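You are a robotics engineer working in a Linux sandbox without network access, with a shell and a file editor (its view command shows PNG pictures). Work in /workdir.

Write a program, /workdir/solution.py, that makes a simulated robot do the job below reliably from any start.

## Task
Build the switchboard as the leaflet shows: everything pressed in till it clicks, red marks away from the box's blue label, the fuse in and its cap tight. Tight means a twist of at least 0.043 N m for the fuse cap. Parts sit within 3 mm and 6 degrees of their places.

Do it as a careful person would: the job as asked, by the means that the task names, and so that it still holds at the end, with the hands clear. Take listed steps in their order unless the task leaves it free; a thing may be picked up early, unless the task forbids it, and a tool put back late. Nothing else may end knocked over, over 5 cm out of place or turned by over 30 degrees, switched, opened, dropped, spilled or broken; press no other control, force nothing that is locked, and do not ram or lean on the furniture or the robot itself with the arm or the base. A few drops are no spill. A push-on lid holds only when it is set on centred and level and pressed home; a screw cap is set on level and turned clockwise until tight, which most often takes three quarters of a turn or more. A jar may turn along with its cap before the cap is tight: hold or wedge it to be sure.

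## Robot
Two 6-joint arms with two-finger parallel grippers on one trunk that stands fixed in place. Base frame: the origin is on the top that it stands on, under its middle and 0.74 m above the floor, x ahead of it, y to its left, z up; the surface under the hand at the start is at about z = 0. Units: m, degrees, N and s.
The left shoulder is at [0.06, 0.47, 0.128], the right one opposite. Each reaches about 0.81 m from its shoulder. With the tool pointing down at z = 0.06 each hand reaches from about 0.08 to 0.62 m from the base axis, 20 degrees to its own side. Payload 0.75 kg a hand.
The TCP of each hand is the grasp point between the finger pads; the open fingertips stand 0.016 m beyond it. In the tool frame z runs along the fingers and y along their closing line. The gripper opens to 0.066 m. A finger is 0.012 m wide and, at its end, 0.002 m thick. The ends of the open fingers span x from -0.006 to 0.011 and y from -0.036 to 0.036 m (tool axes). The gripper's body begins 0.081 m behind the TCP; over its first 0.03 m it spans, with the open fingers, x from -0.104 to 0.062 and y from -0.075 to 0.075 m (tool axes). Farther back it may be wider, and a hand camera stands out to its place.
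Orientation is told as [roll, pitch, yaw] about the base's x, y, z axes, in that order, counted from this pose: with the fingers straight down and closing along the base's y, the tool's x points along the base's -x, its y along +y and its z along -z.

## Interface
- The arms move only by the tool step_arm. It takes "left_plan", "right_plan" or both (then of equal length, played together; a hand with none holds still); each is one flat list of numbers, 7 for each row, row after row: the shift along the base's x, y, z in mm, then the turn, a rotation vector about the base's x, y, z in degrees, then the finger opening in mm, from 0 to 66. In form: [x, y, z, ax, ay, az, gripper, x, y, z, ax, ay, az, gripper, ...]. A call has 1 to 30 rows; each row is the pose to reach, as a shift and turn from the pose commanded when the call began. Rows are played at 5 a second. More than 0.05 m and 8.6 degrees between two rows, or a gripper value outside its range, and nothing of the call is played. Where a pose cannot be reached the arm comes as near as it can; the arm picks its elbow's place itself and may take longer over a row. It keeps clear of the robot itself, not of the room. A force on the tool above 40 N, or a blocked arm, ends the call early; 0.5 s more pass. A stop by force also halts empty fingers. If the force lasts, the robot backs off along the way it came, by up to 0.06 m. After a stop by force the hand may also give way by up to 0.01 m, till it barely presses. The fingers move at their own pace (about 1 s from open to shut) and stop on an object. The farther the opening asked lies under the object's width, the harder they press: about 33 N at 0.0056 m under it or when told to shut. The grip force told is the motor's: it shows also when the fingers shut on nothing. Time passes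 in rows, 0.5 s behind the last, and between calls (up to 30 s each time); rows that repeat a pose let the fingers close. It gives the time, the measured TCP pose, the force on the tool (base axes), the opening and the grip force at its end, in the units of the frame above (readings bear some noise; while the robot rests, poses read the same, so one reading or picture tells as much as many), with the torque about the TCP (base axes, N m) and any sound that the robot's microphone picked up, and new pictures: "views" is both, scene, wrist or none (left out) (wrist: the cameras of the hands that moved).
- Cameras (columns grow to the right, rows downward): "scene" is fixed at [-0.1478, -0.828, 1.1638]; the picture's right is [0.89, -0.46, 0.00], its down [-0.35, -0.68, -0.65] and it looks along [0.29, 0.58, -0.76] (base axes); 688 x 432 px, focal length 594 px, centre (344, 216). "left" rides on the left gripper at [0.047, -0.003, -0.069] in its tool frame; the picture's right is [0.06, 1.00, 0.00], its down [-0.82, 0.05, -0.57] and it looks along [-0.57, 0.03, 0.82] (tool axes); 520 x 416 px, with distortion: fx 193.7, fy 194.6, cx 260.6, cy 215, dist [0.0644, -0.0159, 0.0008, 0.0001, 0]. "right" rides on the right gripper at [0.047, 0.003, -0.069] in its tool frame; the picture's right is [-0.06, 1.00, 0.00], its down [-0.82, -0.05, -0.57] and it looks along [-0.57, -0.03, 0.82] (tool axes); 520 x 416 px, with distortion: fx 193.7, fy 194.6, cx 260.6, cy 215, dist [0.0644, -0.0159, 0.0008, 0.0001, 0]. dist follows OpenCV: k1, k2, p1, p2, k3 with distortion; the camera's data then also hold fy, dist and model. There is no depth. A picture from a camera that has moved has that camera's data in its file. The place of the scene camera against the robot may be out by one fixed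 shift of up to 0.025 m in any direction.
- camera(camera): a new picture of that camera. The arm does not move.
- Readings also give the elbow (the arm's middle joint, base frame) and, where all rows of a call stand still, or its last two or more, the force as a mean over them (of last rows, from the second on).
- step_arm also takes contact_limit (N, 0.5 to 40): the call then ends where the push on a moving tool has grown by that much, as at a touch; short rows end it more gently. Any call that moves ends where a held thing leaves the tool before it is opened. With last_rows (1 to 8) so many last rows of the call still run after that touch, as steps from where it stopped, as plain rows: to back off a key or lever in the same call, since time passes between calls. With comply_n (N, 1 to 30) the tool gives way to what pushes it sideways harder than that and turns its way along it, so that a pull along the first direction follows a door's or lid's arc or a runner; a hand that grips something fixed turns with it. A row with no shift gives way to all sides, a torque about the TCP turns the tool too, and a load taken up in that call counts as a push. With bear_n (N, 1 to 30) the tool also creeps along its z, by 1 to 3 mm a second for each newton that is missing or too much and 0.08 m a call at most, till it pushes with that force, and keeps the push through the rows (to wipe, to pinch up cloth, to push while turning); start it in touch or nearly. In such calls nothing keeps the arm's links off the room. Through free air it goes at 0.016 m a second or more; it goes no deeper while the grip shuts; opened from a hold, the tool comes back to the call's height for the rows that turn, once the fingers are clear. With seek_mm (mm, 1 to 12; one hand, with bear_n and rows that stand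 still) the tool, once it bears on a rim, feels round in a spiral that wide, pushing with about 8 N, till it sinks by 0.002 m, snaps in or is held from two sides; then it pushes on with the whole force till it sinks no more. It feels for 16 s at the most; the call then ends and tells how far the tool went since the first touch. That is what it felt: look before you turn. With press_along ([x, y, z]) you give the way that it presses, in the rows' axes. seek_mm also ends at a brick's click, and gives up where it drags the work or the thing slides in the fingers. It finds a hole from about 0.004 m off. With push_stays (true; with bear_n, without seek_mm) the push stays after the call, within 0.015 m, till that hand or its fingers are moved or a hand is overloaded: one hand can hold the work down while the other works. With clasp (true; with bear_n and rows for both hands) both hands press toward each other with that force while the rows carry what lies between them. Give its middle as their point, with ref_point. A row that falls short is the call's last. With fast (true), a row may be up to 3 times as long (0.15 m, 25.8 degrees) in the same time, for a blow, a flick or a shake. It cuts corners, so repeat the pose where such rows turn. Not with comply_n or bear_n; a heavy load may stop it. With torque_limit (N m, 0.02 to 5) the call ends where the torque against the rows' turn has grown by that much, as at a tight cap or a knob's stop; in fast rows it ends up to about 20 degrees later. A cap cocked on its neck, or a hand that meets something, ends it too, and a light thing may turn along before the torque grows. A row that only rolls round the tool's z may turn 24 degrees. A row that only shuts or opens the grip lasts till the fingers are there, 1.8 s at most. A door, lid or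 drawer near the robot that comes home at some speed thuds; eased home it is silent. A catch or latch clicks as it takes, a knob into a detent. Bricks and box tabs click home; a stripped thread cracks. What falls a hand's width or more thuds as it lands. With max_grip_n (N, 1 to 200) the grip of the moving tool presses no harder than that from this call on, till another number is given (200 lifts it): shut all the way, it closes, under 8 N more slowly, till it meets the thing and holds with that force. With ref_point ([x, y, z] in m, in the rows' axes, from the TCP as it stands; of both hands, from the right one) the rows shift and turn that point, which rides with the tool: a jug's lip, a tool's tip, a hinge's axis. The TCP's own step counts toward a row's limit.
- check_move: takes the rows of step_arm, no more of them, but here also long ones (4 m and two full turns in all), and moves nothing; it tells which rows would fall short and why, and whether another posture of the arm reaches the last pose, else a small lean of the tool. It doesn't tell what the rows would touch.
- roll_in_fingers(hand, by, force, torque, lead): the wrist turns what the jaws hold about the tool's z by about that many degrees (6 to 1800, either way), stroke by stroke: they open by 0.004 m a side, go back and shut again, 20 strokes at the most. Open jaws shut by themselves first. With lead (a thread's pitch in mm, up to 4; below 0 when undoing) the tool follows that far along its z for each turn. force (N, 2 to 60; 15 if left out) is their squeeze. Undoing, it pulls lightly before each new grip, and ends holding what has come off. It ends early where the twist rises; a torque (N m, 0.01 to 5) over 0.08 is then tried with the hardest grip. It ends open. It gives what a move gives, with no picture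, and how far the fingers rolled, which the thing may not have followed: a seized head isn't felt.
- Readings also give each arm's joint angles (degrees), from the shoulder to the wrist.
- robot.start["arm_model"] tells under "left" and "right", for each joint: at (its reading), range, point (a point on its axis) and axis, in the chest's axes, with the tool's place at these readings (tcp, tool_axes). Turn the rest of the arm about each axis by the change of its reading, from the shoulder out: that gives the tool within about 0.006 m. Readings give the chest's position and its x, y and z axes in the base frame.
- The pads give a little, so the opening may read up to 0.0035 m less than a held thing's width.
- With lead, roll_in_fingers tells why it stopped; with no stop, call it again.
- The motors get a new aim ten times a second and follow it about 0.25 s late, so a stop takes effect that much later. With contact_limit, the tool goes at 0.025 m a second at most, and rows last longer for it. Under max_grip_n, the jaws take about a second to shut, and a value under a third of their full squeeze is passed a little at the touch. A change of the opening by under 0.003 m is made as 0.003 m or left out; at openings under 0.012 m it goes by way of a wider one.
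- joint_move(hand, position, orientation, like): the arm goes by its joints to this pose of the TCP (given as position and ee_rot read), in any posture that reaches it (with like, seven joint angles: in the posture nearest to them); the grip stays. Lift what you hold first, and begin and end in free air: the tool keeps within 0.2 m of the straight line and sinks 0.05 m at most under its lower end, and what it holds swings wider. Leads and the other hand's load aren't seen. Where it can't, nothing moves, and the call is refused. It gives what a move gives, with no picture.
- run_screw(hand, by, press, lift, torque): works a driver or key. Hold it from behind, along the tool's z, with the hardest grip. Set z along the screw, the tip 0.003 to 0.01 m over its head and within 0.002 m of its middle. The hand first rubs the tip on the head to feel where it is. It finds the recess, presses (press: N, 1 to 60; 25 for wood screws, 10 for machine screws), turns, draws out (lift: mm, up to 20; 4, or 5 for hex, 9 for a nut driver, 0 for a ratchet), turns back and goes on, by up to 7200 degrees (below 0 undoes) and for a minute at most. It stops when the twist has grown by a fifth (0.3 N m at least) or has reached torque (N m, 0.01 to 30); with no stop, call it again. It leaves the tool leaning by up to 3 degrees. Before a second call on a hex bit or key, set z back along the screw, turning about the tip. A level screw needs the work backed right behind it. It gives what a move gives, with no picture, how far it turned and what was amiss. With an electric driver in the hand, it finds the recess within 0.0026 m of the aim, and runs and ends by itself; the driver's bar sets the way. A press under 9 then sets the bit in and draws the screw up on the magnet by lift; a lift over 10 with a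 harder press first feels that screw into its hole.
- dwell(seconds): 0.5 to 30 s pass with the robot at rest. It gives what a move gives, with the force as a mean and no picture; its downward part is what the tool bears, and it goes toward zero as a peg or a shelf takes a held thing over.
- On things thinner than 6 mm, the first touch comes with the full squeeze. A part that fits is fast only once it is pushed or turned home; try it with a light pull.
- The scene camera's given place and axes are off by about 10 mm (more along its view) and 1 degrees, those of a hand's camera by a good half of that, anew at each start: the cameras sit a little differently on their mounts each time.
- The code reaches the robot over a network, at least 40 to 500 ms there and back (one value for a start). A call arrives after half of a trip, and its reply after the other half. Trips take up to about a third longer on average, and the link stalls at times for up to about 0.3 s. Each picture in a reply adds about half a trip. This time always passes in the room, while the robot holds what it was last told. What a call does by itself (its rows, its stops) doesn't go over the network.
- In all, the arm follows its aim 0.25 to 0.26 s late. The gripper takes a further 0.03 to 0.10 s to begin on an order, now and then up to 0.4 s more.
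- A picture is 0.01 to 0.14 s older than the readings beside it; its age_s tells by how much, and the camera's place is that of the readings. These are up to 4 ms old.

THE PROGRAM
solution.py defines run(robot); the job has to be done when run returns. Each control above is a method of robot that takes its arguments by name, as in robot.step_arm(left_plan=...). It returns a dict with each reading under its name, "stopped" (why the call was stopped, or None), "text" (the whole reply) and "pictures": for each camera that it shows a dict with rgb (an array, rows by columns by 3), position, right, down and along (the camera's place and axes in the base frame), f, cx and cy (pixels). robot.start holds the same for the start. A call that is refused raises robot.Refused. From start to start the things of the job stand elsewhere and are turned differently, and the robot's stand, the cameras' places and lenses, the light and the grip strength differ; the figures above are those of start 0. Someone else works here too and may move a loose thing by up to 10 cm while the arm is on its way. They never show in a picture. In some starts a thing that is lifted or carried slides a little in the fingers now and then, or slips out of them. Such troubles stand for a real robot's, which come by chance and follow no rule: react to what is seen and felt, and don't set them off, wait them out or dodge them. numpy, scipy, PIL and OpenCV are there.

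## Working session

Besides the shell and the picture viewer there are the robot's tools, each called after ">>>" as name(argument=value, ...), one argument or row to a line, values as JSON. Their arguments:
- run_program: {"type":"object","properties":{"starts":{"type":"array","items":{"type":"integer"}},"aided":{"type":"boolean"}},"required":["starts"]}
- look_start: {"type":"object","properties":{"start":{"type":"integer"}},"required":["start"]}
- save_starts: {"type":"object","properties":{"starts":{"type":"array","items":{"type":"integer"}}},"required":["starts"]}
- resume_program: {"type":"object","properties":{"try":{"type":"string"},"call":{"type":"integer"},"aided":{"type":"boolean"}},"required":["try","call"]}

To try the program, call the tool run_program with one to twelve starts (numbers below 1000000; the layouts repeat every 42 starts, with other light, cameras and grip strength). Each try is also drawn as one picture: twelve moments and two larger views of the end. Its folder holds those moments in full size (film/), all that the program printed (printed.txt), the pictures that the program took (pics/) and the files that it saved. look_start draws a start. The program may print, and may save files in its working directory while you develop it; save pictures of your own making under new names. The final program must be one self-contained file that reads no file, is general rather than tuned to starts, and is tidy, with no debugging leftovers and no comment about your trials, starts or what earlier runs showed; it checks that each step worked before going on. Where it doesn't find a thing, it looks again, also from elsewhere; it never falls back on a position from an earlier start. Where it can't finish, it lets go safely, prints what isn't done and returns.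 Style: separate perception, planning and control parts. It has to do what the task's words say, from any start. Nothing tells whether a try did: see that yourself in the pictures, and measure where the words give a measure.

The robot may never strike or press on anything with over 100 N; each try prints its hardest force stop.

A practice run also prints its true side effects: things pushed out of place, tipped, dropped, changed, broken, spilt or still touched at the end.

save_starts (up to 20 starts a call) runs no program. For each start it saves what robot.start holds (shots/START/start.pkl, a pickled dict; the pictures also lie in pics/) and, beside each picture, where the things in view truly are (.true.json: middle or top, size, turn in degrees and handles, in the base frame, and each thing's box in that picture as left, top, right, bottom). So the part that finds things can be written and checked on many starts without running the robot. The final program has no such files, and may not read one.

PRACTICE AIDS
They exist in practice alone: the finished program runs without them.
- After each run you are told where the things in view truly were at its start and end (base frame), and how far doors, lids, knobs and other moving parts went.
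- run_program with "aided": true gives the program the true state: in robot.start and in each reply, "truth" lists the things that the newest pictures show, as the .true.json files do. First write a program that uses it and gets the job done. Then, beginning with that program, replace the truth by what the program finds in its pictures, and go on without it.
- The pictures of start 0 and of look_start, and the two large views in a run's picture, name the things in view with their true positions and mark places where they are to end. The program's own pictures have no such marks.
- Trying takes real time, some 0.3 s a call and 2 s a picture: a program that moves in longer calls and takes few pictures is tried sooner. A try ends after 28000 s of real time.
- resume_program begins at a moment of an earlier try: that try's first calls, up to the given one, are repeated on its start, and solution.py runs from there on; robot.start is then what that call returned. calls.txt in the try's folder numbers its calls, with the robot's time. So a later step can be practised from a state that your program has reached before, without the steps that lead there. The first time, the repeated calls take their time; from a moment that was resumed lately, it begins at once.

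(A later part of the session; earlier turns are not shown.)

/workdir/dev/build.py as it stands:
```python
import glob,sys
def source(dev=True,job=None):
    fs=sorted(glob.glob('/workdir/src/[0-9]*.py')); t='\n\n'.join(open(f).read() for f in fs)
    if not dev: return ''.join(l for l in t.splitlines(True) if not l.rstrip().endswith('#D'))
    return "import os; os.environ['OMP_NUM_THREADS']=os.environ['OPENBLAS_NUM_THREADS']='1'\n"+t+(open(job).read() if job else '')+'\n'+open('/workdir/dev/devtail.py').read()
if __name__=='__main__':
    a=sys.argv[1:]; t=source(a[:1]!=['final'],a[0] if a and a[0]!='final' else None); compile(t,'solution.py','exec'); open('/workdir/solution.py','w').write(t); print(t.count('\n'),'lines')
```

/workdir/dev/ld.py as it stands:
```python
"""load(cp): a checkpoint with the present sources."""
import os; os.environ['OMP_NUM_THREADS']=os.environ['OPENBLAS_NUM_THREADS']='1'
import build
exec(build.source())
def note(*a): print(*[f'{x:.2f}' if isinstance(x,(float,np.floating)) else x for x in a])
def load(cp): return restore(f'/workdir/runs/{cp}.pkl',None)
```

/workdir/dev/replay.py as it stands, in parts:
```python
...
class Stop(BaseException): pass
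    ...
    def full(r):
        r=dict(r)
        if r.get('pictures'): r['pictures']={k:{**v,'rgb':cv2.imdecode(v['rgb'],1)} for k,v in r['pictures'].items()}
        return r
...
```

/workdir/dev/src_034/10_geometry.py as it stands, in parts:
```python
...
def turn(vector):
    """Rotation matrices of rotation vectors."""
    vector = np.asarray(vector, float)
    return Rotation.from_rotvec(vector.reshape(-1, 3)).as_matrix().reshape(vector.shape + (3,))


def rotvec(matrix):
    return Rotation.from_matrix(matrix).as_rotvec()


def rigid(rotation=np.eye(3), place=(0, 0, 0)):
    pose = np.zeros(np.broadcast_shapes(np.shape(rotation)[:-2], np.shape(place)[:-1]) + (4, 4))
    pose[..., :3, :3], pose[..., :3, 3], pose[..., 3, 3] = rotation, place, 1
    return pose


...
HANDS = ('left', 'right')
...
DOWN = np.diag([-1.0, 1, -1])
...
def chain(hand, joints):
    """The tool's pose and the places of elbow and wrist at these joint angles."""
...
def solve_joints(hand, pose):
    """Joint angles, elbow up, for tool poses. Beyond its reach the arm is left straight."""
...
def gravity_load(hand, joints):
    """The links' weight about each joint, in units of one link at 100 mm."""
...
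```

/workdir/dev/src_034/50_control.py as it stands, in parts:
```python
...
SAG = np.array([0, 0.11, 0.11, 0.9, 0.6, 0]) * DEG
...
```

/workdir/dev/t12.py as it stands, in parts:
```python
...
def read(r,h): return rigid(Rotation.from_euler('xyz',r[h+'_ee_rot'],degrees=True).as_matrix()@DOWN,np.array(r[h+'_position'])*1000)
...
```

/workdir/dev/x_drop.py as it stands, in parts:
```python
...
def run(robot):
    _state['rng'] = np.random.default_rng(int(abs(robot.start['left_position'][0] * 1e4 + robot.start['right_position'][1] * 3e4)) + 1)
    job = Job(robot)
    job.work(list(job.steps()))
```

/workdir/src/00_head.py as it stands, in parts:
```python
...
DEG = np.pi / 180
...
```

```bash
cd /workdir; grep -v "route\|check " runs/039_start235/notes.txt | sed -n '/CHECKPOINT 1 /,$p' | cut -c1-220 | head -70; grep "TROUBLE\|stop " runs/039_start235/notes.txt | cut -c1-200 | head -12
```

```text
[1472 p302] CHECKPOINT 1 call 1472
[1472 p302]   plan fuse cap 10.35 [('l', 0, 22, 1.4), ('l', 1, 22, 3.0)] 2 2
[1474 p303]   take fuse cap 16 True [-0.01 -0.   -0.02 -0.02 -0.03  0.  ]
[1476 p304]   take fuse cap 0 True [-0.02 -0.   -0.06 -0.05 -0.03  0.01]
[1480 p304]   grip [ 2.1  -7.84  2.32] opening 17.30 18.30
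[1482 p305]   held [ 2.76  0.03  2.94  0.01  0.22 -0.  ]
[1482 p305]   plan fuse cap 3.05 [('l', 1, 22, 3.0)] 1 1
[1484 p306]   stroke left 288 [-0.07  0.38 -0.92]
[1488 p308]   align [ 8.34  0.07 -4.15  5.8  -2.92 -0.64] [-0.34 -0.48 -0.1   0.1   0.21  0.01] True
[1490 p309]   align [ 8.56  0.81 -3.4   5.17 -2.75 -0.36] [-0.18  0.26  0.09  0.05  0.19  0.02] True
[1492 p310]   align [ 11.     1.35 -10.95   4.22  -3.22  -0.57] [ 0.05 -0.17  0.18 -0.05  0.13  0.01] True
[1494 p311]   align [12.4   2.9  -9.99  3.44 -3.19 -0.59] [ 0.04  0.    0.18 -0.09  0.07  0.02] True
[1499 p311]   insert [0. 0. 0.] [14.25  2.51 -1.67  1.5  -2.61 -0.74]
[1500 p312]   inserted [14.36  2.05 -1.57  1.39 -2.55 -0.75]
[1506 p312]   insert [0.   2.16 0.  ] [11.53 -9.61 -2.43 -1.64 -2.63  0.04]
[1507 p313]    SLID fuse cap False 0.85 1.00 [ 0.08  1.09  0.91 -0.34  0.15 -0.07]
[1507 p313]   inserted [18.18 -9.17 -1.65 -0.84 -2.21  1.07]
[1513 p313]   insert [-0.   -2.16 -0.  ] [ 15.46 -10.18  -1.5   -2.73  -3.35  -0.51]
[1514 p314]   inserted [14.45 -4.31 -1.1  -3.27 -3.51 -1.31]
[1520 p314]   insert [2.88 0.   0.  ] [ 6.35 -8.92 -1.16 -2.19 -2.37 -0.66]
[1521 p315]   inserted [13.23 -8.1  -1.3   0.59 -1.36 -0.29]
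[1527 p315]   insert [-2.88 -0.   -0.  ] [ 17.27 -13.96  -1.09  -2.51  -2.12  -0.43]
[1528 p316]   inserted [ 17.2  -13.8   -1.09  -0.85  -1.8   -0.5 ]
[1531 p317]    measure box False score 0.12 len 532 in 0.48 shown 0.13 d [-0.13 -0.69  0.26 -0.06  0.08  0.08]
[1531 p317]   align [ 23.37 -21.1  -15.41  -0.51  -2.41  -0.16] [-1.71  0.31 -0.31  1.73  0.4  -0.23] True
[1533 p318]    SLID fuse cap False 0.90 1.00 [-1.07  2.77  1.4   8.5   1.29  0.71]
[1533 p318]    measure box False score 0.03 len 542 in 0.42 shown 0.09 d [ 0.12  0.02 -0.09  0.01 -0.02 -0.  ]
[1533 p318]    measure pilot light False score 0.32 len 114 in 0.80 shown 0.70 d [-0.15 -0.29  0.91  0.32 -0.05  0.02]
[1533 p318]    measure fuse False score 0.30 len 106 in 0.66 shown 0.42 d [-0.41 -0.05  0.59 -0.37 -0.98 -0.02]
[1533 p318]    measure fuse holder False score 0.27 len 186 in 0.79 shown 0.71 d [ 0.02  0.25  1.09  0.03 -0.23  0.11]
[1533 p318]   align [ 26.82 -23.59 -17.68   5.28  -1.57   0.46] [-1.36  2.85  0.91  8.24  1.68  0.2 ] True
[1535 p319]    measure pilot light False score 0.00 len 183 in 0.32 shown 0.72 d [-0.01 -0.    0.   -0.   -0.01  0.  ]
[1535 p319]    measure fuse False score 0.07 len 159 in 0.44 shown 0.37 d [ 0.36 -0.09  0.09  0.18  0.76  0.  ]
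[1535 p319]    measure knob False score 0.41 len 239 in 0.77 shown 0.99 d [ 0.66 -0.87 -0.77  0.31  0.4  -0.09]
[1535 p319]    measure fuse holder False score 0.23 len 250 in 0.40 shown 0.61 d [-0.44  0.09 -0.35  0.01 -0.19 -0.02]
[1535 p319]    measure frame False score 0.07 len 510 in 0.42 shown 0.40 d [ 0.15 -0.39  0.66 -0.15 -0.3  -0.12]
[1535 p319]    measure switch False score 0.26 len 114 in 0.57 shown 0.54 d [-0.   -0.1   0.07  0.16  0.04  0.05]
[1535 p319]    measure bell push False score 0.12 len 280 in 0.36 shown 0.38 d [-0.07 -0.1  -0.11 -0.03 -0.08  0.1 ]
[1536 p319] stop left left hand out of reach, approached as far as the arm can: row 2 (row 2: joint 5 at its end (1 is at the shoulder); short by 0.01 m and 1.0 degrees) | stops so far: 1, the hardest at 40 N
[1537 p319] stop left left hand out of reach, approached as far as the arm can: row 10 (row 10: joint 5 at its end (1 is at the shoulder); short by 0.004 m and 4.0 degrees) | stops so far: 1, the hardest at 40 N
[1538 p319] stop left left hand out of reach, approached as far as the arm can: row 3 (row 3: joint 5 at its end (1 is at the shoulder); short by 0.004 m and 4.0 degrees) | stops so far: 1, the hardest at 40 N
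[1538 p319] TROUBLE the left arm was stopped on its way
[1539 p319]   plan fuse cap 0.74 [('l', 2, 38, 0.7)] 1 1
[1541 p319] stop left left hand out of reach, approached as far as the arm can: row 16 (row 16: joint 5 at its end (1 is at the shoulder); short by 0.005 m and 2.0 degrees) | stops so far: 1, the hardest at 40 N
[1543 p319] stop left left hand out of reach, approached as far as the arm can: row 2 (row 2: joint 5 at its end (1 is at the shoulder); short by 0.005 m and 3.0 degrees) | stops so far: 1, the hardest at 40 N
[1543 p319] TROUBLE the left arm was stopped on its way
[1544 p319]   plan fuse cap 0.74 [('l', 2, 38, 0.7)] 1 1
[1546 p319] stop left left hand out of reach, approached as far as the arm can: row 2 (row 2: joint 5 at its end (1 is at the shoulder); short by 0.004 m and 2.0 degrees) | stops so far: 1, the hardest at 40 N
[1548 p319] stop left left hand out of reach, approached as far as the arm can: row 2 (row 2: joint 5 at its end (1 is at the shoulder); short by 0.008 m and 5.0 degrees) | stops so far: 1, the hardest at 40 N
[1548 p319] TROUBLE the left arm was stopped on its way
[1549 p319]   plan fuse cap 0.74 [('l', 2, 38, 0.7)] 1 1
[1551 p319] stop left left hand out of reach, approached as far as the arm can: row 2 (row 2: joint 5 at its end (1 is at the shoulder); short by 0.01 m and 5.0 degrees) | stops so far: 1, the hardest at 40 N
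[1553 p319] stop left left hand out of reach, approached as far as the arm can: row 2 (row 2: joint 5 at its end (1 is at the shoulder); short by 0.005 m and 3.0 degrees) | stops so far: 1, the hardest at 40 N
[1553 p319] TROUBLE the left arm was stopped on its way
[1554 p319]   plan fuse cap 0.74 [('l', 2, 38, 0.7)] 1 1
[1556 p319] stop left left hand out of reach, approached as far as the arm can: row 2 (row 2: the arm is stretched; short by 0.01 m and 5.0 degrees) | stops so far: 1, the hardest at 40 N
[1558 p319] stop left left hand out of reach, approached as far as the arm can: row 2 (row 2: joint 5 at its end (1 is at the shoulder); short by 0.011 m and 5.0 degrees) | stops so far: 1, the hardest at 40 N
[1558 p319] TROUBLE the left arm was stopped on its way
[1559 p319]   plan fuse cap 0.74 [('l', 2, 38, 0.7)] 1 1
[1561 p319] stop left left hand out of reach, approached as far as the arm can: row 2 (row 2: joint 5 at its end (1 is at the shoulder); short by 0.011 m and 5.0 degrees) | stops so far: 1, the hardest at 40 N
[1563 p319] stop left left hand out of reach, approached as far as the arm can: row 1 (row 1: joint 5 at its end (1 is at the shoulder); short by 0.005 m and 2.0 degrees) | stops so far: 1, the hardest at 40 N
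[1563 p319] TROUBLE the left arm was stopped on its way
[1564 p319]   plan fuse cap 0.74 [('l', 2, 38, 0.7)] 1 1
[1566 p319] stop left left hand out of reach, approached as far as the arm can: row 2 (row 2: joint 5 at its end (1 is at the shoulder); short by 0.01 m and 5.0 degrees) | stops so far: 1, the hardest at 40 N
[1568 p319] stop left left hand out of reach, approached as far as the arm can: row 2 (row 2: the arm is stretched; short by 0.01 m and 5.0 degrees) | stops so far: 1, the hardest at 40 N
[1568 p319] TROUBLE the left arm was stopped on its way
[1569 p319]   plan fuse cap 0.74 [('l', 2, 38, 0.7)] 1 1
[1571 p319] stop left left hand out of reach, approached as far as the arm can: row 2 (row 2: the arm is stretched; short by 0.011 m and 4.0 degrees) | stops so far: 1, the hardest at 40 N
[1573 p319] stop left left hand out of reach, approached as far as the arm can: row 2 (row 2: the arm is stretched; short by 0.009 m and 4.0 degrees) | stops so far: 1, the hardest at 40 N
[1573 p319] TROUBLE the left arm was stopped on its way
[97 p35] stop left stopped in row 25 (left hand): the held thing left the tool; the commanded pose is now the measured one
[97 p35] TROUBLE the switch slipped out of the fingers
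[288 p72] stop left left hand out of reach, approached as far as the arm can: row 1 (row 1: the arm would meet the robot's body; short by 0.009 m and 1.0 degrees)
[288 p72] TROUBLE the hand could not get down to the switch
[324 p80] TROUBLE the grip on the switch is wrong
[329 p81] TROUBLE the switch is not clearly seen
[335 p82] TROUBLE the switch is not clearly seen
[402 p94] TROUBLE the fuse holder is not where or what it seemed
[707 p156] stop left heard: thud | stopped in row 15 (left hand): the held thing left the tool; the commanded pose is now the measured one
[707 p156] TROUBLE the switch slipped out of the fingers
[740 p163] stop left stopped in row 6 (left hand): the held thing left the tool; the commanded pose is now the measured one
[740 p163] TROUBLE the fuse holder slipped out of the fingers
```

View /workdir/runs/039_start235/film.png

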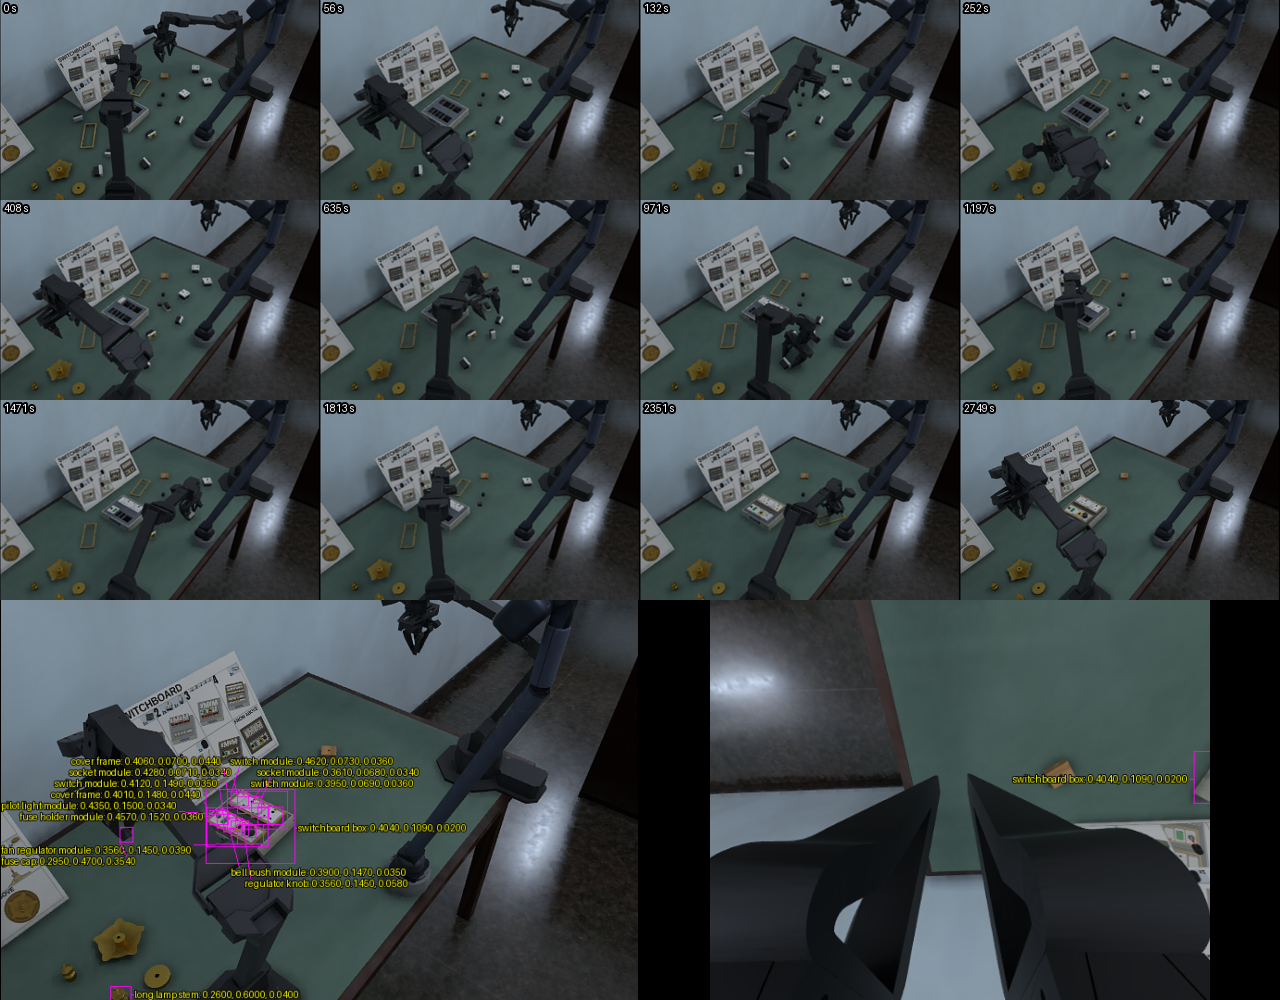

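```bash
cd /workdir; cat src/50_control*; sed -n '/^# The arms/,$p' src/10_geometry.py | head -5; sed -n '70,144p' src/10_geometry.py
```

```text
# ======================================================================================================
# Control
# ======================================================================================================

FRICTION_BAND = np.array([0.12, 0.58, 0.4, 0.12, 0.17, 0.18]) * DEG
SAG = np.array([0, 0.11, 0.11, 0.9, 0.6, 0]) * DEG
STIFFNESS = np.array([100, 360, 400, 60, 125, 15]) * 1000.0  # N mm per radian


class Arm:
    """Moves one arm by its joint readings, and makes up for the friction and sag of its joints."""

    def __init__(self, robot, hand):
        self.robot, self.hand, self.reply = robot, hand, robot.start
        self.jaws, self.lag, self.band = OPEN, np.zeros(6), FRICTION_BAND.copy()
        self.command, self.adrift = self.aim(self.joints, 0), False
        self.casts, self.clicks = [], 0

    def reading(self, name):
        return np.array(self.reply[f'{self.hand}_{name}'], float)

    @property
    def pose(self):
        rotation = Rotation.from_euler('xyz', self.reading('ee_rot'), degrees=True).as_matrix()
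        return rigid(rotation @ DOWN, 1000 * self.reading('position'))

    @property
    def joints(self):
        return solve_joints(self.hand, self.pose)

    @property
    def opening(self):
        return 1000 * float(self.reading('opening'))

    @property
    def force(self):
        return self.reading('wrist_force')

    @property
    def roll_torque(self):
        """The torque against a clockwise turn of the tool about its z, which only the last joint's friction blurs."""
        return -self.reading('torque') @ self.pose[:3, 2]

    def aim(self, joints, way):
        """The pose to command so that the joints, moving these ways, come to these angles."""
        load = gravity_load(self.hand, joints)
        band = self.band * np.maximum(1, load / 7.5)
        return chain(self.hand, joints - SAG * load + self.lag + way * band)[0]

    def rows(self, poses):
        turns = rotvec(poses[:, :3, :3] @ self.command[:3, :3].T) / DEG
        for last, this in zip(turns, turns[1:]):
            if norm(this - last) > norm(this - 360 * unit(this) - last):
                this -= 360 * unit(this)
        return np.c_[poses[:, :3, 3] - self.command[:3, 3], turns, np.full(len(poses), self.jaws)].ravel().tolist()

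    def play(self, poses, **options):
        """Commands these poses one after the other, and tells whether all of them were played."""
        rows, last = [], self.command
        for pose in poses:
            gap = untwist(inverse(last) @ pose)
            count = int(max(norm(gap[:3]) / 45, norm(gap[3:]) / (8.2 * DEG))) + 1
            rows.extend(blend(last, pose, np.arange(1, count + 1) / count))
            last = pose
        rows = np.array(rows)
        while len(rows):
            near = norm(rotvec(rows[:30, :3, :3] @ self.command[:3, :3].T)) < 150 * DEG
            count = len(near) if near.all() else near.argmin()
            self.reply = self.robot.step_arm(**{f'{self.hand}_plan': self.rows(rows[:count])}, **options)
            self.clicks += any(word in self.reply['text'] for word in ('snap', 'click'))
            note('    heard', extra(self.reply)) if 'heard' in self.reply['text'] else 0  #D
            if self.reply['stopped'] or 'out of reach' in self.reply['text']:
                note('stop', self.hand, extra(self.reply))  #D
                self.command, self.adrift = self.aim(self.joints, 0), True
                return False
            self.command, rows = rows[count - 1], rows[count:]
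        return True

    def follow(self, path, **options):
        """Takes the joints along a path of angles, and leaves them at rest in the middle of their friction.

        What they fall short by teaches their lag or, after a stop, where the robot's command stands.
        """
        path, before = np.array(path), self.joints
        steps = np.diff(np.vstack([before, path]), axis=0)
        ways = np.sign(steps) * (np.abs(steps) > 0.03 * DEG / len(path))
        poses = list(self.aim(path, ways))
        if not self.play(poses + [poses[-1]] * 2 + [self.aim(path[-1], 0)], **options):
            return False
        if self.adrift:
            self.command, self.adrift = self.aim(self.joints, 0), False
            return True
        short = np.clip(path[-1] - self.joints, -1.5 * DEG, 1.5 * DEG)
        self.lag += 0.3 * short * np.abs(ways[-1])
        self.band = np.clip(self.band + 0.1 * short * ways[-1] * (0.3, 1, 1, 0, 0, 0),
                            0.7 * FRICTION_BAND, 1.5 * FRICTION_BAND)
        return True

    def press(self, joints, way, force=np.zeros(3)):
        """Aims the joints at these angles and, through their springs, adds a force at the fingertips."""
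        moves = apply(chain(self.hand, joints + 1e-6 * np.eye(6))[0], TIP) - apply(chain(self.hand, joints)[0], TIP)
        pose = self.aim(joints + moves @ force / 1e-6 / STIFFNESS, way)
        return self.play([blend(self.command, pose, 0.5), pose, pose, pose])

    def set_jaws(self, opening, **options):
        self.jaws = float(np.clip(opening, 0, OPEN))
        self.play([self.command] * 2, **options)

    def view(self):
        self.play([self.command], views='wrist')
        view = View(self.reply['pictures'][self.hand], self.hand, self.joints, self.opening, self.casts)
        self.casts = (self.casts + [view.cast])[:18]
        return view


def heading(vector):
    return np.arctan2(vector[..., 1], vector[..., 0])


def angle_between(first, second):
    return np.arccos(np.clip((unit(first) * unit(second)).sum(-1), -1, 1))


def lattice(*axes):
    return np.stack(np.meshgrid(*axes, indexing='ij'), -1).reshape(-1, len(axes)).astype(float)


# ======================================================================================================
# The robot's build
# ======================================================================================================

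HANDS = ('left', 'right')
SIDE = {'left': 1, 'right': -1}
SHOULDER = {hand: np.array([60, 470 * SIDE[hand], 128.0]) for hand in HANDS}
UPPER_ARM, FOREARM, HAND_LENGTH = np.array([59.45, 0, 300]), 300.0, 199.8
JOINT_RANGE = np.array([[-175, 175], [-104, 70], [2, 178], [-175, 175], [-105, 126], [-175, 175]]) * DEG
DOWN = np.diag([-1.0, 1, -1])
OPEN = 66.0

# Edges of a finger, told from the plane of its pad: the tip's two corners and the ways back from them.
TIP_FRONT, TIP_REAR = np.array([7.685, 0.254, 16.06]), np.array([-2.148, -0.157, 14.87])
EDGE_FRONT, EDGE_REAR = np.array([0.183, 0.485, -1]), np.array([-0.374, 0.105, -1])
TIP = np.array([2.8, 0, 15.5])
CAMERA_MOUNT = {
    hand: rigid(Rotation.from_matrix([[0.06 * s, -0.8168, -0.5738], [0.9982, 0.049 * s, 0.0342 * s],
                                      [0, -0.5748, 0.8183]]).as_matrix(), (46.8, -2.75 * s, -68.5))
    for hand, s in SIDE.items()}


def chain(hand, joints):
    """The tool's pose and the places of elbow and wrist at these joint angles."""
    angle = np.moveaxis(np.asarray(joints, float), -1, 0)[..., None]
    roll = -SIDE[hand] * Z
    rotation = turn(angle[0] * roll) @ turn(angle[1] * Y)
    elbow = SHOULDER[hand] + rotation @ UPPER_ARM
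    rotation = rotation @ turn(angle[2] * Y)
    wrist = elbow + rotation[..., 2] * FOREARM
    rotation = rotation @ turn(angle[3] * roll) @ turn(angle[4] * Y) @ turn(angle[5] * roll)
    return rigid(rotation, wrist + rotation[..., 2] * HAND_LENGTH), elbow, wrist


def solve_joints(hand, pose):
    """Joint angles, elbow up, for tool poses. Beyond its reach the arm is left straight."""
    sign, upper = -SIDE[hand], norm(UPPER_ARM)
    wrist = pose[..., :3, 3] - pose[..., :3, 2] * HAND_LENGTH - SHOULDER[hand]
    azimuth, crank = heading(wrist), np.arctan2(UPPER_ARM[0], UPPER_ARM[2])
    bend = np.arccos(np.clip((norm(wrist) ** 2 - upper ** 2 - FOREARM ** 2) / (2 * upper * FOREARM), -1, 1))
    lean = (np.arctan2(norm(wrist[..., :2]), wrist[..., 2])
            - np.arctan2(FOREARM * np.sin(bend), upper + FOREARM * np.cos(bend)))
    rest = turn(-(lean + bend)[..., None] * Y) @ turn(-azimuth[..., None] * Z) @ pose[..., :3, :3]
    return np.stack([sign * azimuth, lean - crank, bend + crank,
                     sign * np.arctan2(rest[..., 1, 2], rest[..., 0, 2]),
                     np.arccos(np.clip(rest[..., 2, 2], -1, 1)),
                     sign * np.arctan2(rest[..., 2, 1], -rest[..., 2, 0])], -1)


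def gravity_load(hand, joints):
    """The links' weight about each joint, in units of one link at 100 mm."""
    pose, elbow, wrist = chain(hand, joints)
    middles = [(SHOULDER[hand] + elbow) / 2, (elbow + wrist) / 2, wrist + 80 * pose[..., :3, 2]]
    across = turn(-SIDE[hand] * joints[..., :1] * Z)[..., 1]
    along = unit(wrist - elbow) * -SIDE[hand]
    pitch = (turn(joints[..., 3:4] * along) @ across[..., None])[..., 0]
    load = np.zeros(np.shape(joints))
    for joint, point, axis, first in ((1, SHOULDER[hand], across, 0), (2, elbow, across, 1),
                                      (3, wrist, along, 2), (4, wrist, pitch, 2)):
        load[..., joint] = sum((np.cross(m - point, -Z) * axis).sum(-1) for m in middles[first:]) / 100
    return load
```

```bash
cd /workdir; grep "TROUBLE\|stop \|CHECKP" runs/039_start235/notes.txt | cut -c1-260 | sed -n '13,45p'; cd dev; cat > t54.py <<'E'
from ld import *
for cp in sys.argv[2:]:
    j=load(sys.argv[1]+'/cp_'+cp)
    for h,a in j.worker.arms.items(): print(cp,h,'lag',(a.lag/DEG).round(2),'band',(a.band/DEG).round(2),a.adrift,end=' | ')
    print()
E
python t54.py 039_start235 14 12 10 8 6 5 4 3 2 1
```

```text
[527 p118] CHECKPOINT 10 call 527
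[601 p133] CHECKPOINT 9 call 601
[683 p152] CHECKPOINT 8 call 683
[707 p156] stop left heard: thud | stopped in row 15 (left hand): the held thing left the tool; the commanded pose is now the measured one
[707 p156] TROUBLE the switch slipped out of the fingers
[740 p163] stop left stopped in row 6 (left hand): the held thing left the tool; the commanded pose is now the measured one
[740 p163] TROUBLE the fuse holder slipped out of the fingers
[859 p185] CHECKPOINT 7 call 859
[870 p187] stop left stops so far: 1, the hardest at 40 N | stopped in row 5 (left hand): the force on the tool passed its limit at 40 N (the readings are from after the stop); the commanded pose is now the measured one
[874 p188] TROUBLE the grip on the bell push is wrong
[893 p191] stop left heard: thud | stops so far: 1, the hardest at 40 N | stopped in row 5 (left hand): the held thing left the tool; the commanded pose is now the measured one
[893 p191] TROUBLE the bell push slipped out of the fingers
[907 p195] TROUBLE the grip on the fuse holder is wrong
[928 p198] TROUBLE no way was found to move the fuse holder
[1017 p217] CHECKPOINT 6 call 1017
[1167 p235] TROUBLE the regulator did not go into its place
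[1264 p250] CHECKPOINT 5 call 1264
[1297 p260] CHECKPOINT 4 call 1297
[1340 p268] TROUBLE the grip on the frame is wrong
[1355 p271] TROUBLE the grip on the frame is wrong
[1394 p281] CHECKPOINT 3 call 1394
[1434 p291] CHECKPOINT 2 call 1434
[1472 p302] CHECKPOINT 1 call 1472
[1536 p319] stop left left hand out of reach, approached as far as the arm can: row 2 (row 2: joint 5 at its end (1 is at the shoulder); short by 0.01 m and 1.0 degrees) | stops so far: 1, the hardest at 40 N
[1537 p319] stop left left hand out of reach, approached as far as the arm can: row 10 (row 10: joint 5 at its end (1 is at the shoulder); short by 0.004 m and 4.0 degrees) | stops so far: 1, the hardest at 40 N
[1538 p319] stop left left hand out of reach, approached as far as the arm can: row 3 (row 3: joint 5 at its end (1 is at the shoulder); short by 0.004 m and 4.0 degrees) | stops so far: 1, the hardest at 40 N
[1538 p319] TROUBLE the left arm was stopped on its way
[1541 p319] stop left left hand out of reach, approached as far as the arm can: row 16 (row 16: joint 5 at its end (1 is at the shoulder); short by 0.005 m and 2.0 degrees) | stops so far: 1, the hardest at 40 N
[1543 p319] stop left left hand out of reach, approached as far as the arm can: row 2 (row 2: joint 5 at its end (1 is at the shoulder); short by 0.005 m and 3.0 degrees) | stops so far: 1, the hardest at 40 N
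[1543 p319] TROUBLE the left arm was stopped on its way
[1546 p319] stop left left hand out of reach, approached as far as the arm can: row 2 (row 2: joint 5 at its end (1 is at the shoulder); short by 0.004 m and 2.0 degrees) | stops so far: 1, the hardest at 40 N
[1548 p319] stop left left hand out of reach, approached as far as the arm can: row 2 (row 2: joint 5 at its end (1 is at the shoulder); short by 0.008 m and 5.0 degrees) | stops so far: 1, the hardest at 40 N
[1548 p319] TROUBLE the left arm was stopped on its wayTraceback (most recent call last):
  File "/workdir/dev/t54.py", line 2, in <module>
    for cp in sys.argv[2:]:
              ^^^
NameError: name 'sys' is not defined. Did you forget to import 'sys'?
```

```bash
cd /workdir/dev; sed -i '1a import sys' t54.py; python t54.py 039_start235 14 12 10 8 7 6 5 4 3 2 1; cd ..;  grep -v "route\|check " runs/039_start235/notes.txt | awk -F'[[ ]' '$2>=695 && $2<=935' | cut -c1-170 | grep -v "SEARCH\|bear\|borne" | head -75
```

```text
14 left lag [-0.19 -0.1  -0.27  0.09  0.46 -0.21] band [0.14 0.44 0.35 0.12 0.17 0.18] False | 14 right lag [ 0.09 -0.05 -0.34  0.23  0.23  0.07] band [0.12 0.41 0.28 0.12 0.17 0.18] False | 
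12 left lag [ 0.07  0.72 -1.37 -0.37  1.21  0.1 ] band [0.18 0.75 0.6  0.12 0.17 0.18] False | 12 right lag [-0.01  0.38 -1.08 -0.09  0.72  0.  ] band [0.15 0.65 0.37 0.12 0.17 0.18] False | 
10 left lag [-0.05  0.88 -2.66 -0.05  1.79 -0.51] band [0.11 0.62 0.58 0.12 0.17 0.18] False | 10 right lag [-0.08  1.25 -2.91  0.04  2.11 -0.1 ] band [0.11 0.72 0.51 0.12 0.17 0.18] False | 
8 left lag [-0.1   0.49 -2.17  0.1   1.7  -0.59] band [0.16 0.66 0.45 0.12 0.17 0.18] False | 8 right lag [-0.01  0.99 -2.46  0.13  1.66 -0.01] band [0.1  0.81 0.6  0.12 0.17 0.18] False | 
7 left lag [ 0.49 -0.81 -1.2  -1.29  0.94 -1.74] band [0.18 0.72 0.49 0.12 0.17 0.18] False | 7 right lag [-0.08  0.29 -1.18  0.18  0.75  0.06] band [0.11 0.57 0.44 0.12 0.17 0.18] False | 
6 left lag [ 0.26  1.39 -4.3  -2.86  2.76 -3.21] band [0.18 0.83 0.6  0.12 0.17 0.18] False | 6 right lag [-0.35 -0.15 -0.51  0.49  0.04 -0.8 ] band [0.11 0.41 0.6  0.12 0.17 0.18] False | 
5 left lag [ 0.3   1.27 -4.87 -3.33  4.42 -3.15] band [0.18 0.85 0.37 0.12 0.17 0.18] False | 5 right lag [-0.37  0.36 -1.12  0.61  0.77 -0.75] band [0.09 0.41 0.43 0.12 0.17 0.18] False | 
4 left lag [-1.23  4.73 -9.24 -1.01  8.59 -4.58] band [0.18 0.78 0.6  0.12 0.17 0.18] False | 4 right lag [-0.37  0.36 -1.12  0.61  0.77 -0.75] band [0.09 0.41 0.43 0.12 0.17 0.18] False | 
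3 left lag [-0.98  3.01 -7.16 -0.53  6.96 -5.15] band [0.18 0.81 0.6  0.12 0.17 0.18] False | 3 right lag [-0.31  0.45 -1.12  0.56  0.89 -0.63] band [0.15 0.5  0.45 0.12 0.17 0.18] False | 
2 left lag [-0.34 -0.7  -2.37 -1.46  0.79 -4.15] band [0.18 0.85 0.46 0.12 0.17 0.18] False | 2 right lag [-0.31  0.45 -1.12  0.56  0.89 -0.63] band [0.15 0.5  0.45 0.12 0.17 0.18] False | 
1 left lag [-1.11  0.2  -3.25 -0.56  1.06 -5.05] band [0.15 0.85 0.46 0.12 0.17 0.18] False | 1 right lag [-0.32  1.52 -3.65  0.68  2.33 -0.6 ] band [0.18 0.69 0.6  0.12 0.17 0.18] False | 
[695 p154]   take switch 16 True [ 0.02  0.03 -0.3   0.49 -0.44  0.21]
[697 p155]   take switch 0 True [ 0.11  0.07 -0.4   0.73 -0.8   0.26]
[701 p155]   grip [ 1.09  0.06 -1.77] opening 20.80 22.00
[703 p156]   held [ 1.23  0.09 -1.77  0.19 -1.16 -0.41]
[705 p156]   plan switch 6.65 [('l', 8, 36, 0.7), ('l', 8, 0, 0.0), ('l', 1, 0, 0.0)] 4 3
[707 p156]     heard heard: thud | stopped in row 15 (left hand): the held thing left the tool; the commanded pose is now the measured one
[707 p156] stop left heard: thud | stopped in row 15 (left hand): the held thing left the tool; the commanded pose is now the measured one
[707 p156] TROUBLE the switch slipped out of the fingers
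[721 p159]   FALLEN? switch 3 0.75 0.29 middle [84.87 87.75 13.43] tilt 82.19
[727 p161]   adopt? fuse holder True [93. 90. 18.] score 0.78 in 0.82 around 0.97 shown 1.00 0
[731 p161]   plan fuse holder 24.19 [('l', 0, 44, 3.1), ('l', 28, 50, 5.1), ('r', 28, 32, 0.5), ('r', 2, 52, 1.5)] 81 4
[734 p162]   take fuse holder 16 True [-0.46  0.72 -0.1  -0.39  0.23 -3.55]
[736 p163]   take fuse holder 0 True [-0.38  0.68 -0.14 -0.76 -0.15 -3.79]
[739 p163]   grip [ 0.82  0.78 -0.72] opening 37.10 38.20
[740 p163] stop left stopped in row 6 (left hand): the held thing left the tool; the commanded pose is now the measured one
[740 p163] TROUBLE the fuse holder slipped out of the fingers
[745 p164]   adopt? fuse holder True [102.  95.  18.] score 0.74 in 0.77 around 0.88 shown 1.00 0
[749 p164]   plan fuse holder 24.29 [('l', 0, 44, 3.2), ('l', 28, 50, 5.1), ('r', 28, 32, 0.5), ('r', 2, 52, 1.5)] 71 4
[752 p165]    SLID fuse holder True 0.72 0.91 [-0.01 -2.48  1.22 -5.13  2.27 -1.11]
[752 p165]   take fuse holder 16 True [ 0.19 -2.49  1.1  -5.14  0.54 -1.23]
[754 p166]   take fuse holder 0 True [ 0.15 -2.56  1.16 -5.27  0.39 -1.24]
[758 p166]   grip [ 0.82 -0.7   0.5 ] opening 36.80 38.20
[760 p167]   held [ 0.95 -0.02  0.33 -0.15  0.05  0.01]
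[763 p167]   plan fuse holder 12.71 [('l', 28, 50, 4.7), ('r', 28, 32, 0.5), ('r', 2, 52, 1.5)] 37 3
[770 p168]   set down [ 1.96 -0.53 -0.76  2.47  0.32  0.84]
[772 p169]    measure fuse holder False score 0.43 len 364 in 0.95 shown 1.00 d [ 0.22  0.25  0.76  3.12  0.05 -0.32]
[774 p169]   plan fuse holder 8.04 [('r', 0, 32, 0.5), ('r', 2, 52, 1.5)] 16 2
[782 p170]   take fuse holder 16 True [ 0.05 -0.97  0.35  2.93 -0.09  0.26]
[784 p171]   take fuse holder 0 True [ 0.1  -0.96  0.45  2.96 -0.32  0.28]
[788 p171]   grip [-2.28  1.52 -0.17] opening 43.80 45.00
[790 p172]   held [-1.7  -0.02 -0.1  -0.04  0.56  0.09]
[791 p172]   plan fuse holder 1.85 [('r', 2, 53, 1.9)] 15 1
[797 p173]   set down [ 0.61  3.2   1.95  1.4   0.36 -0.03]
[800 p174]   plan switch 6.65 [('l', 0, 0, 0.4), ('l', 1, 0, 0.2)] 2 2
[808 p175]   take switch 16 True [-0.42 -0.38  0.05 -0.   -0.27  0.18]
[810 p176]   take switch 0 True [-0.3  -0.41  0.04 -0.02 -0.5   0.28]
[814 p176]   grip [ 0.71 -1.06 -4.2 ] opening 43.80 45.00
[816 p177]   held [ 0.37  0.07 -3.78  0.41  0.64 -0.25]
[816 p177]   plan switch 0.97 [('l', 1, 0, 0.3)] 1 1
[821 p179]   align [-1.7  -2.96 -3.84 -0.74  0.32 -0.04] [-0.37 -0.03 -0.05  0.13  0.08 -0.02] True
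[823 p180]   align [-1.67 -2.41  0.06 -0.32  0.53  0.05] [ 0.11 -0.11 -0.15  0.02 -0.09 -0.01] True
[825 p181]   align [-0.89 -0.67 -1.15 -0.29  0.31  0.03] [-0.   -0.03 -0.1   0.03 -0.03 -0.03] True
[836 p181]   insert [0. 0. 0.] [ 0.13  0.29 -0.39  0.15 -0.04 -0.04]
[837 p182]   inserted [-0.28  0.35 -0.4   0.21 -0.01 -0.06]
[837 p182]   let go at 8.60
[840 p183]   rest [-0.06  0.16  8.62 -0.08 -0.16  0.  ]
[840 p183]   face switch [[-150.0, 0.0], [-150.0, -150.0], [-150.0, -150.0], [-150.0, -150.0]] 1
[855 p184]     heard heard: snap
[859 p185]   pushed switch True True [-0.01 -0.05 -0.11  0.19 -0.01 -0.01]
[859 p185]   SEATED 6 switch True [-0.01 -0.05 -0.11  0.19 -0.01 -0.01]
[859 p185] CHECKPOINT 7 call 859
[861 p185]   plan bell push 14.42 [('l', 0, 32, 0.5), ('l', 2, 52, 1.5), ('l', 2, 0, 0.0), ('l', 1, 0, 0.4)] 15 4
[865 p186]   take bell push 16 True [ 0.01 -0.01  0.01 -0.01 -0.03 -0.  ]
[867 p187]   take bell push 0 True [ 0.04 -0.01  0.02 -0.04 -0.09  0.  ]
[870 p187] stop left stops so far: 1, the hardest at 40 N | stopped in row 5 (left hand): the force on the tool passed its limit at 40 N (the readings are from after the 
[871 p187]   grip [-18.91 -14.2    8.96] opening 0.00 45.00
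[874 p188] TROUBLE the grip on the bell push is wrong
[878 p188]   plan bell push 15.67 [('l', 0, 39, 0.8), ('l', 2, 45, 2.5), ('l', 2, 0, 0.0), ('l', 1, 0, 0.4)] 16 6
[881 p189]   take bell push 16 True [-0.01  0.08  0.11  0.28 -0.04  0.02]
[883 p190]   take bell push 0 True [-0.03  0.12  0.07  0.28 -0.03  0.02]
[887 p190]   grip [-0.01 -2.64 -0.64] opening 44.20 45.00
[889 p191]   held [-0.    0.25 -0.25  0.49 -0.89 -0.28]
[891 p191]   plan bell push 9.51 [('l', 2, 45, 3.2), ('l', 2, 0, 0.0), ('l', 1, 0, 0.4)] 15 3
[893 p191]     heard heard: thud | stops so far: 1, the hardest at 40 N | stopped in row 5 (left hand): the held thing left the tool; the commanded pose is now the measur
[893 p191] stop left heard: thud | stops so far: 1, the hardest at 40 N | stopped in row 5 (left hand): the held thing left the tool; the commanded pose is now the measur
[893 p191] TROUBLE the bell push slipped out of the fingers
[895 p192]   adopt? fuse holder True [167. 184.  17.] score 0.94 in 0.85 around 0.91 shown 1.00 0
[896 p192]   plan fuse holder 23.73 [('l', 0, 52, 1.8), ('l', 39, 42, 5.9), ('l', 39, 32, 0.5), ('l', 2, 52, 1.5)] 75 4
[898 p193]    SLID fuse holder True 0.46 0.99 [-1.11 -0.34  2.21 -0.2   1.39  0.55]
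[898 p193]   take fuse holder 16 True [-1.04 -0.23  2.2  -0.21  1.57  0.57]
[900 p194]    measure box False score 1.00 len 11 in 0.94 shown 0.47 d [-0.3   0.09  0.36  0.02 -0.08  0.01]
[900 p194]   take fuse holder 0 True [-0.73 -0.34  2.33 -0.13  1.25  0.62]
[904 p194]   grip [-6.46 -2.49  0.34] opening 43.80 38.20
[907 p195] TROUBLE the grip on the fuse holder is wrong
[910 p195]   plan fuse holder 25.11 [('l', 0, 51, 3.2), ('l', 40, 42, 5.9), ('l', 40, 32, 0.5), ('l', 2, 52, 1.5)] 77 8
```

```bash
cd /workdir/dev; python t54.py 039_start231 14 13 12 11 10 9 8 7 6 5 4 3 2 1 0 | sed 's/band[^F]*False//g'; cat > t55.py <<'E'
from ld import *
import sys,pickle
import matplotlib; matplotlib.use('Agg'); import matplotlib.pyplot as plt
L=pickle.load(open(f'/workdir/runs/{sys.argv[1]}/log.pkl','rb'))
def rd(r,h): return rigid(Rotation.from_euler('xyz',r[h+'_ee_rot'],degrees=True).as_matrix()@DOWN,1000*np.array(r[h+'_position']))
fig,ax=plt.subplots(4,1,figsize=(16,11))
for s,h in enumerate(HANDS):
    q=solve_joints(h,rd(L[0][2],h)); C=chain(h,q-SAG*gravity_load(h,q))[0]; o=[]
    for n,(name,k,r) in enumerate(L[1:],1):
        if name!='step_arm' or h+'_plan' not in k: continue
        row=np.array(k[h+'_plan'][-7:]); C=rigid(turn(row[3:6]*DEG)@C[:3,:3],C[:3,3]+row[:3])
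        q=solve_joints(h,rd(r,h)); E=chain(h,q-SAG*gravity_load(h,q))[0]
        if r['stopped']: C=E
        o.append(np.r_[n,C[:3,3]-E[:3,3],rotvec(C[:3,:3]@E[:3,:3].T)/DEG])
    o=np.array(o); ax[2*s].plot(o[:,0],o[:,1:4],'.-'); ax[2*s+1].plot(o[:,0],o[:,4:],'.-'); ax[2*s].set_title(h); ax[2*s].grid(); ax[2*s+1].grid()
plt.tight_layout(); plt.savefig('m1.png',dpi=80)
E
python t55.py 039_start231
```

```text
14 left lag [-0.06 -0.16 -0.21  0.05  0.16 -0.02]  | 14 right lag [-0.08 -0.11 -0.11  0.19  0.29 -0.1 ]  | 
13 left lag [ 0.06  0.44 -1.14 -0.09  0.85  0.17]  | 13 right lag [-0.08 -0.11 -0.11  0.19  0.29 -0.1 ]  | 
12 left lag [ 0.09  0.42 -1.05 -0.04  0.75  0.14]  | 12 right lag [-0.02 -0.05 -0.32 -0.13  0.3   0.  ]  | 
11 left lag [ 0.02  0.15 -0.63  0.11  0.23 -0.28]  | 11 right lag [ 0.04  0.19 -0.77 -0.05  0.68 -0.06]  | 
10 left lag [ 0.02  0.15 -0.63  0.11  0.23 -0.28]  | 10 right lag [-0.04  0.01 -0.42 -0.11  0.48  0.03]  | 
9 left lag [ 0.09  0.16 -0.67 -0.2   0.59  0.15]  | 9 right lag [ 0.07  0.01 -0.5  -0.01  0.48  0.1 ]  | 
8 left lag [-0.07 -0.06 -0.35  0.1   0.07 -0.03]  | 8 right lag [ 0.07  0.01 -0.5  -0.01  0.48  0.1 ]  | 
7 left lag [-0.16  0.18 -0.82  0.05  0.7  -0.11]  | 7 right lag [-0.04 -0.08 -0.36  0.21  0.19 -0.03]  | 
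6 left lag [-0.11  0.02 -0.42  0.06  0.39 -0.04]  | 6 right lag [-0.04  0.14 -0.81 -0.06  0.73 -0.18]  | 
5 left lag [-0.11  0.02 -0.42  0.06  0.39 -0.04]  | 5 right lag [ 0.01  0.12 -0.55  0.01  0.47  0.02]  | 
4 left lag [-0.11  0.02 -0.42  0.06  0.39 -0.04]  | 4 right lag [ 0.01  0.31 -1.21 -0.21  0.76  0.11]  | 
3 left lag [-0.02  0.11 -0.71 -0.28  0.5   0.15]  | 3 right lag [-0.03  0.33 -0.95 -0.06  0.49  0.04]  | 
2 left lag [-0.15  0.13 -0.51 -0.11  0.34 -0.01]  | 2 right lag [-0.18 -0.21 -0.06  0.13  0.07 -0.06]  | 
1 left lag [-0.23  0.13 -0.56  0.07  0.35 -0.13]  | 1 right lag [-0.1   0.03 -0.3  -0.01  0.26 -0.12]  | 
0 left lag [ 0.04  0.12 -0.67 -0.24  0.58  0.19]  | 0 right lag [-0.16  0.58 -1.    0.03  0.57 -0.21]  | Traceback (most recent call last):
  File "/workdir/dev/t55.py", line 3, in <module>
    import matplotlib; matplotlib.use('Agg'); import matplotlib.pyplot as plt
    ^^^^^^^^^^^^^^^^^
ModuleNotFoundError: No module named 'matplotlib'
```

```bash
cd /workdir/dev; cat > plot.py <<'E'
import cv2,numpy as np
def plot(x,Y,lim,title='',w=1500,h=230):
    im=np.full((h,w,3),255,np.uint8); x=np.asarray(x,float); X=((x-x.min())/(np.ptp(x)+1e-9)*(w-50)+40).astype(int)
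    for v in np.linspace(-lim,lim,5): y=int(h/2-v/lim*(h/2-8)); cv2.line(im,(40,y),(w,y),(200,200,200)); cv2.putText(im,f'{v:g}',(0,y+4),0,.4,(0,0,0))
    for v in np.linspace(x.min(),x.max(),11): cv2.putText(im,f'{v:.0f}',(int((v-x.min())/np.ptp(x)*(w-50)+25),h-2),0,.4,(0,0,0))
    for c,y in zip(((0,0,255),(0,160,0),(255,0,0),(0,160,200),(200,0,200),(0,0,0)),np.asarray(Y).T):
        for a,b in zip(X,(h/2-y/lim*(h/2-8)).astype(int)): cv2.circle(im,(int(a),int(b)),2,c,-1)
    cv2.putText(im,title,(50,14),0,.5,(0,0,0)); return im
E
python - <<'E'
s=open('t55.py').read()
s=s.replace("import matplotlib; matplotlib.use('Agg'); import matplotlib.pyplot as plt","from plot import plot; ims=[]").replace("fig,ax=plt.subplots(4,1,figsize=(16,11))\n","")
s=s[:s.index("    o=np.array(o)")]+"    o=np.array(o); ims+=[plot(o[:,0],o[:,1:4],20,h),plot(o[:,0],o[:,4:],4)]\ncv2.imwrite('m1.png',np.vstack(ims))\n"
open('t55.py','w').write(s)
E
python t55.py 039_start235
```

```text
(no output)
```

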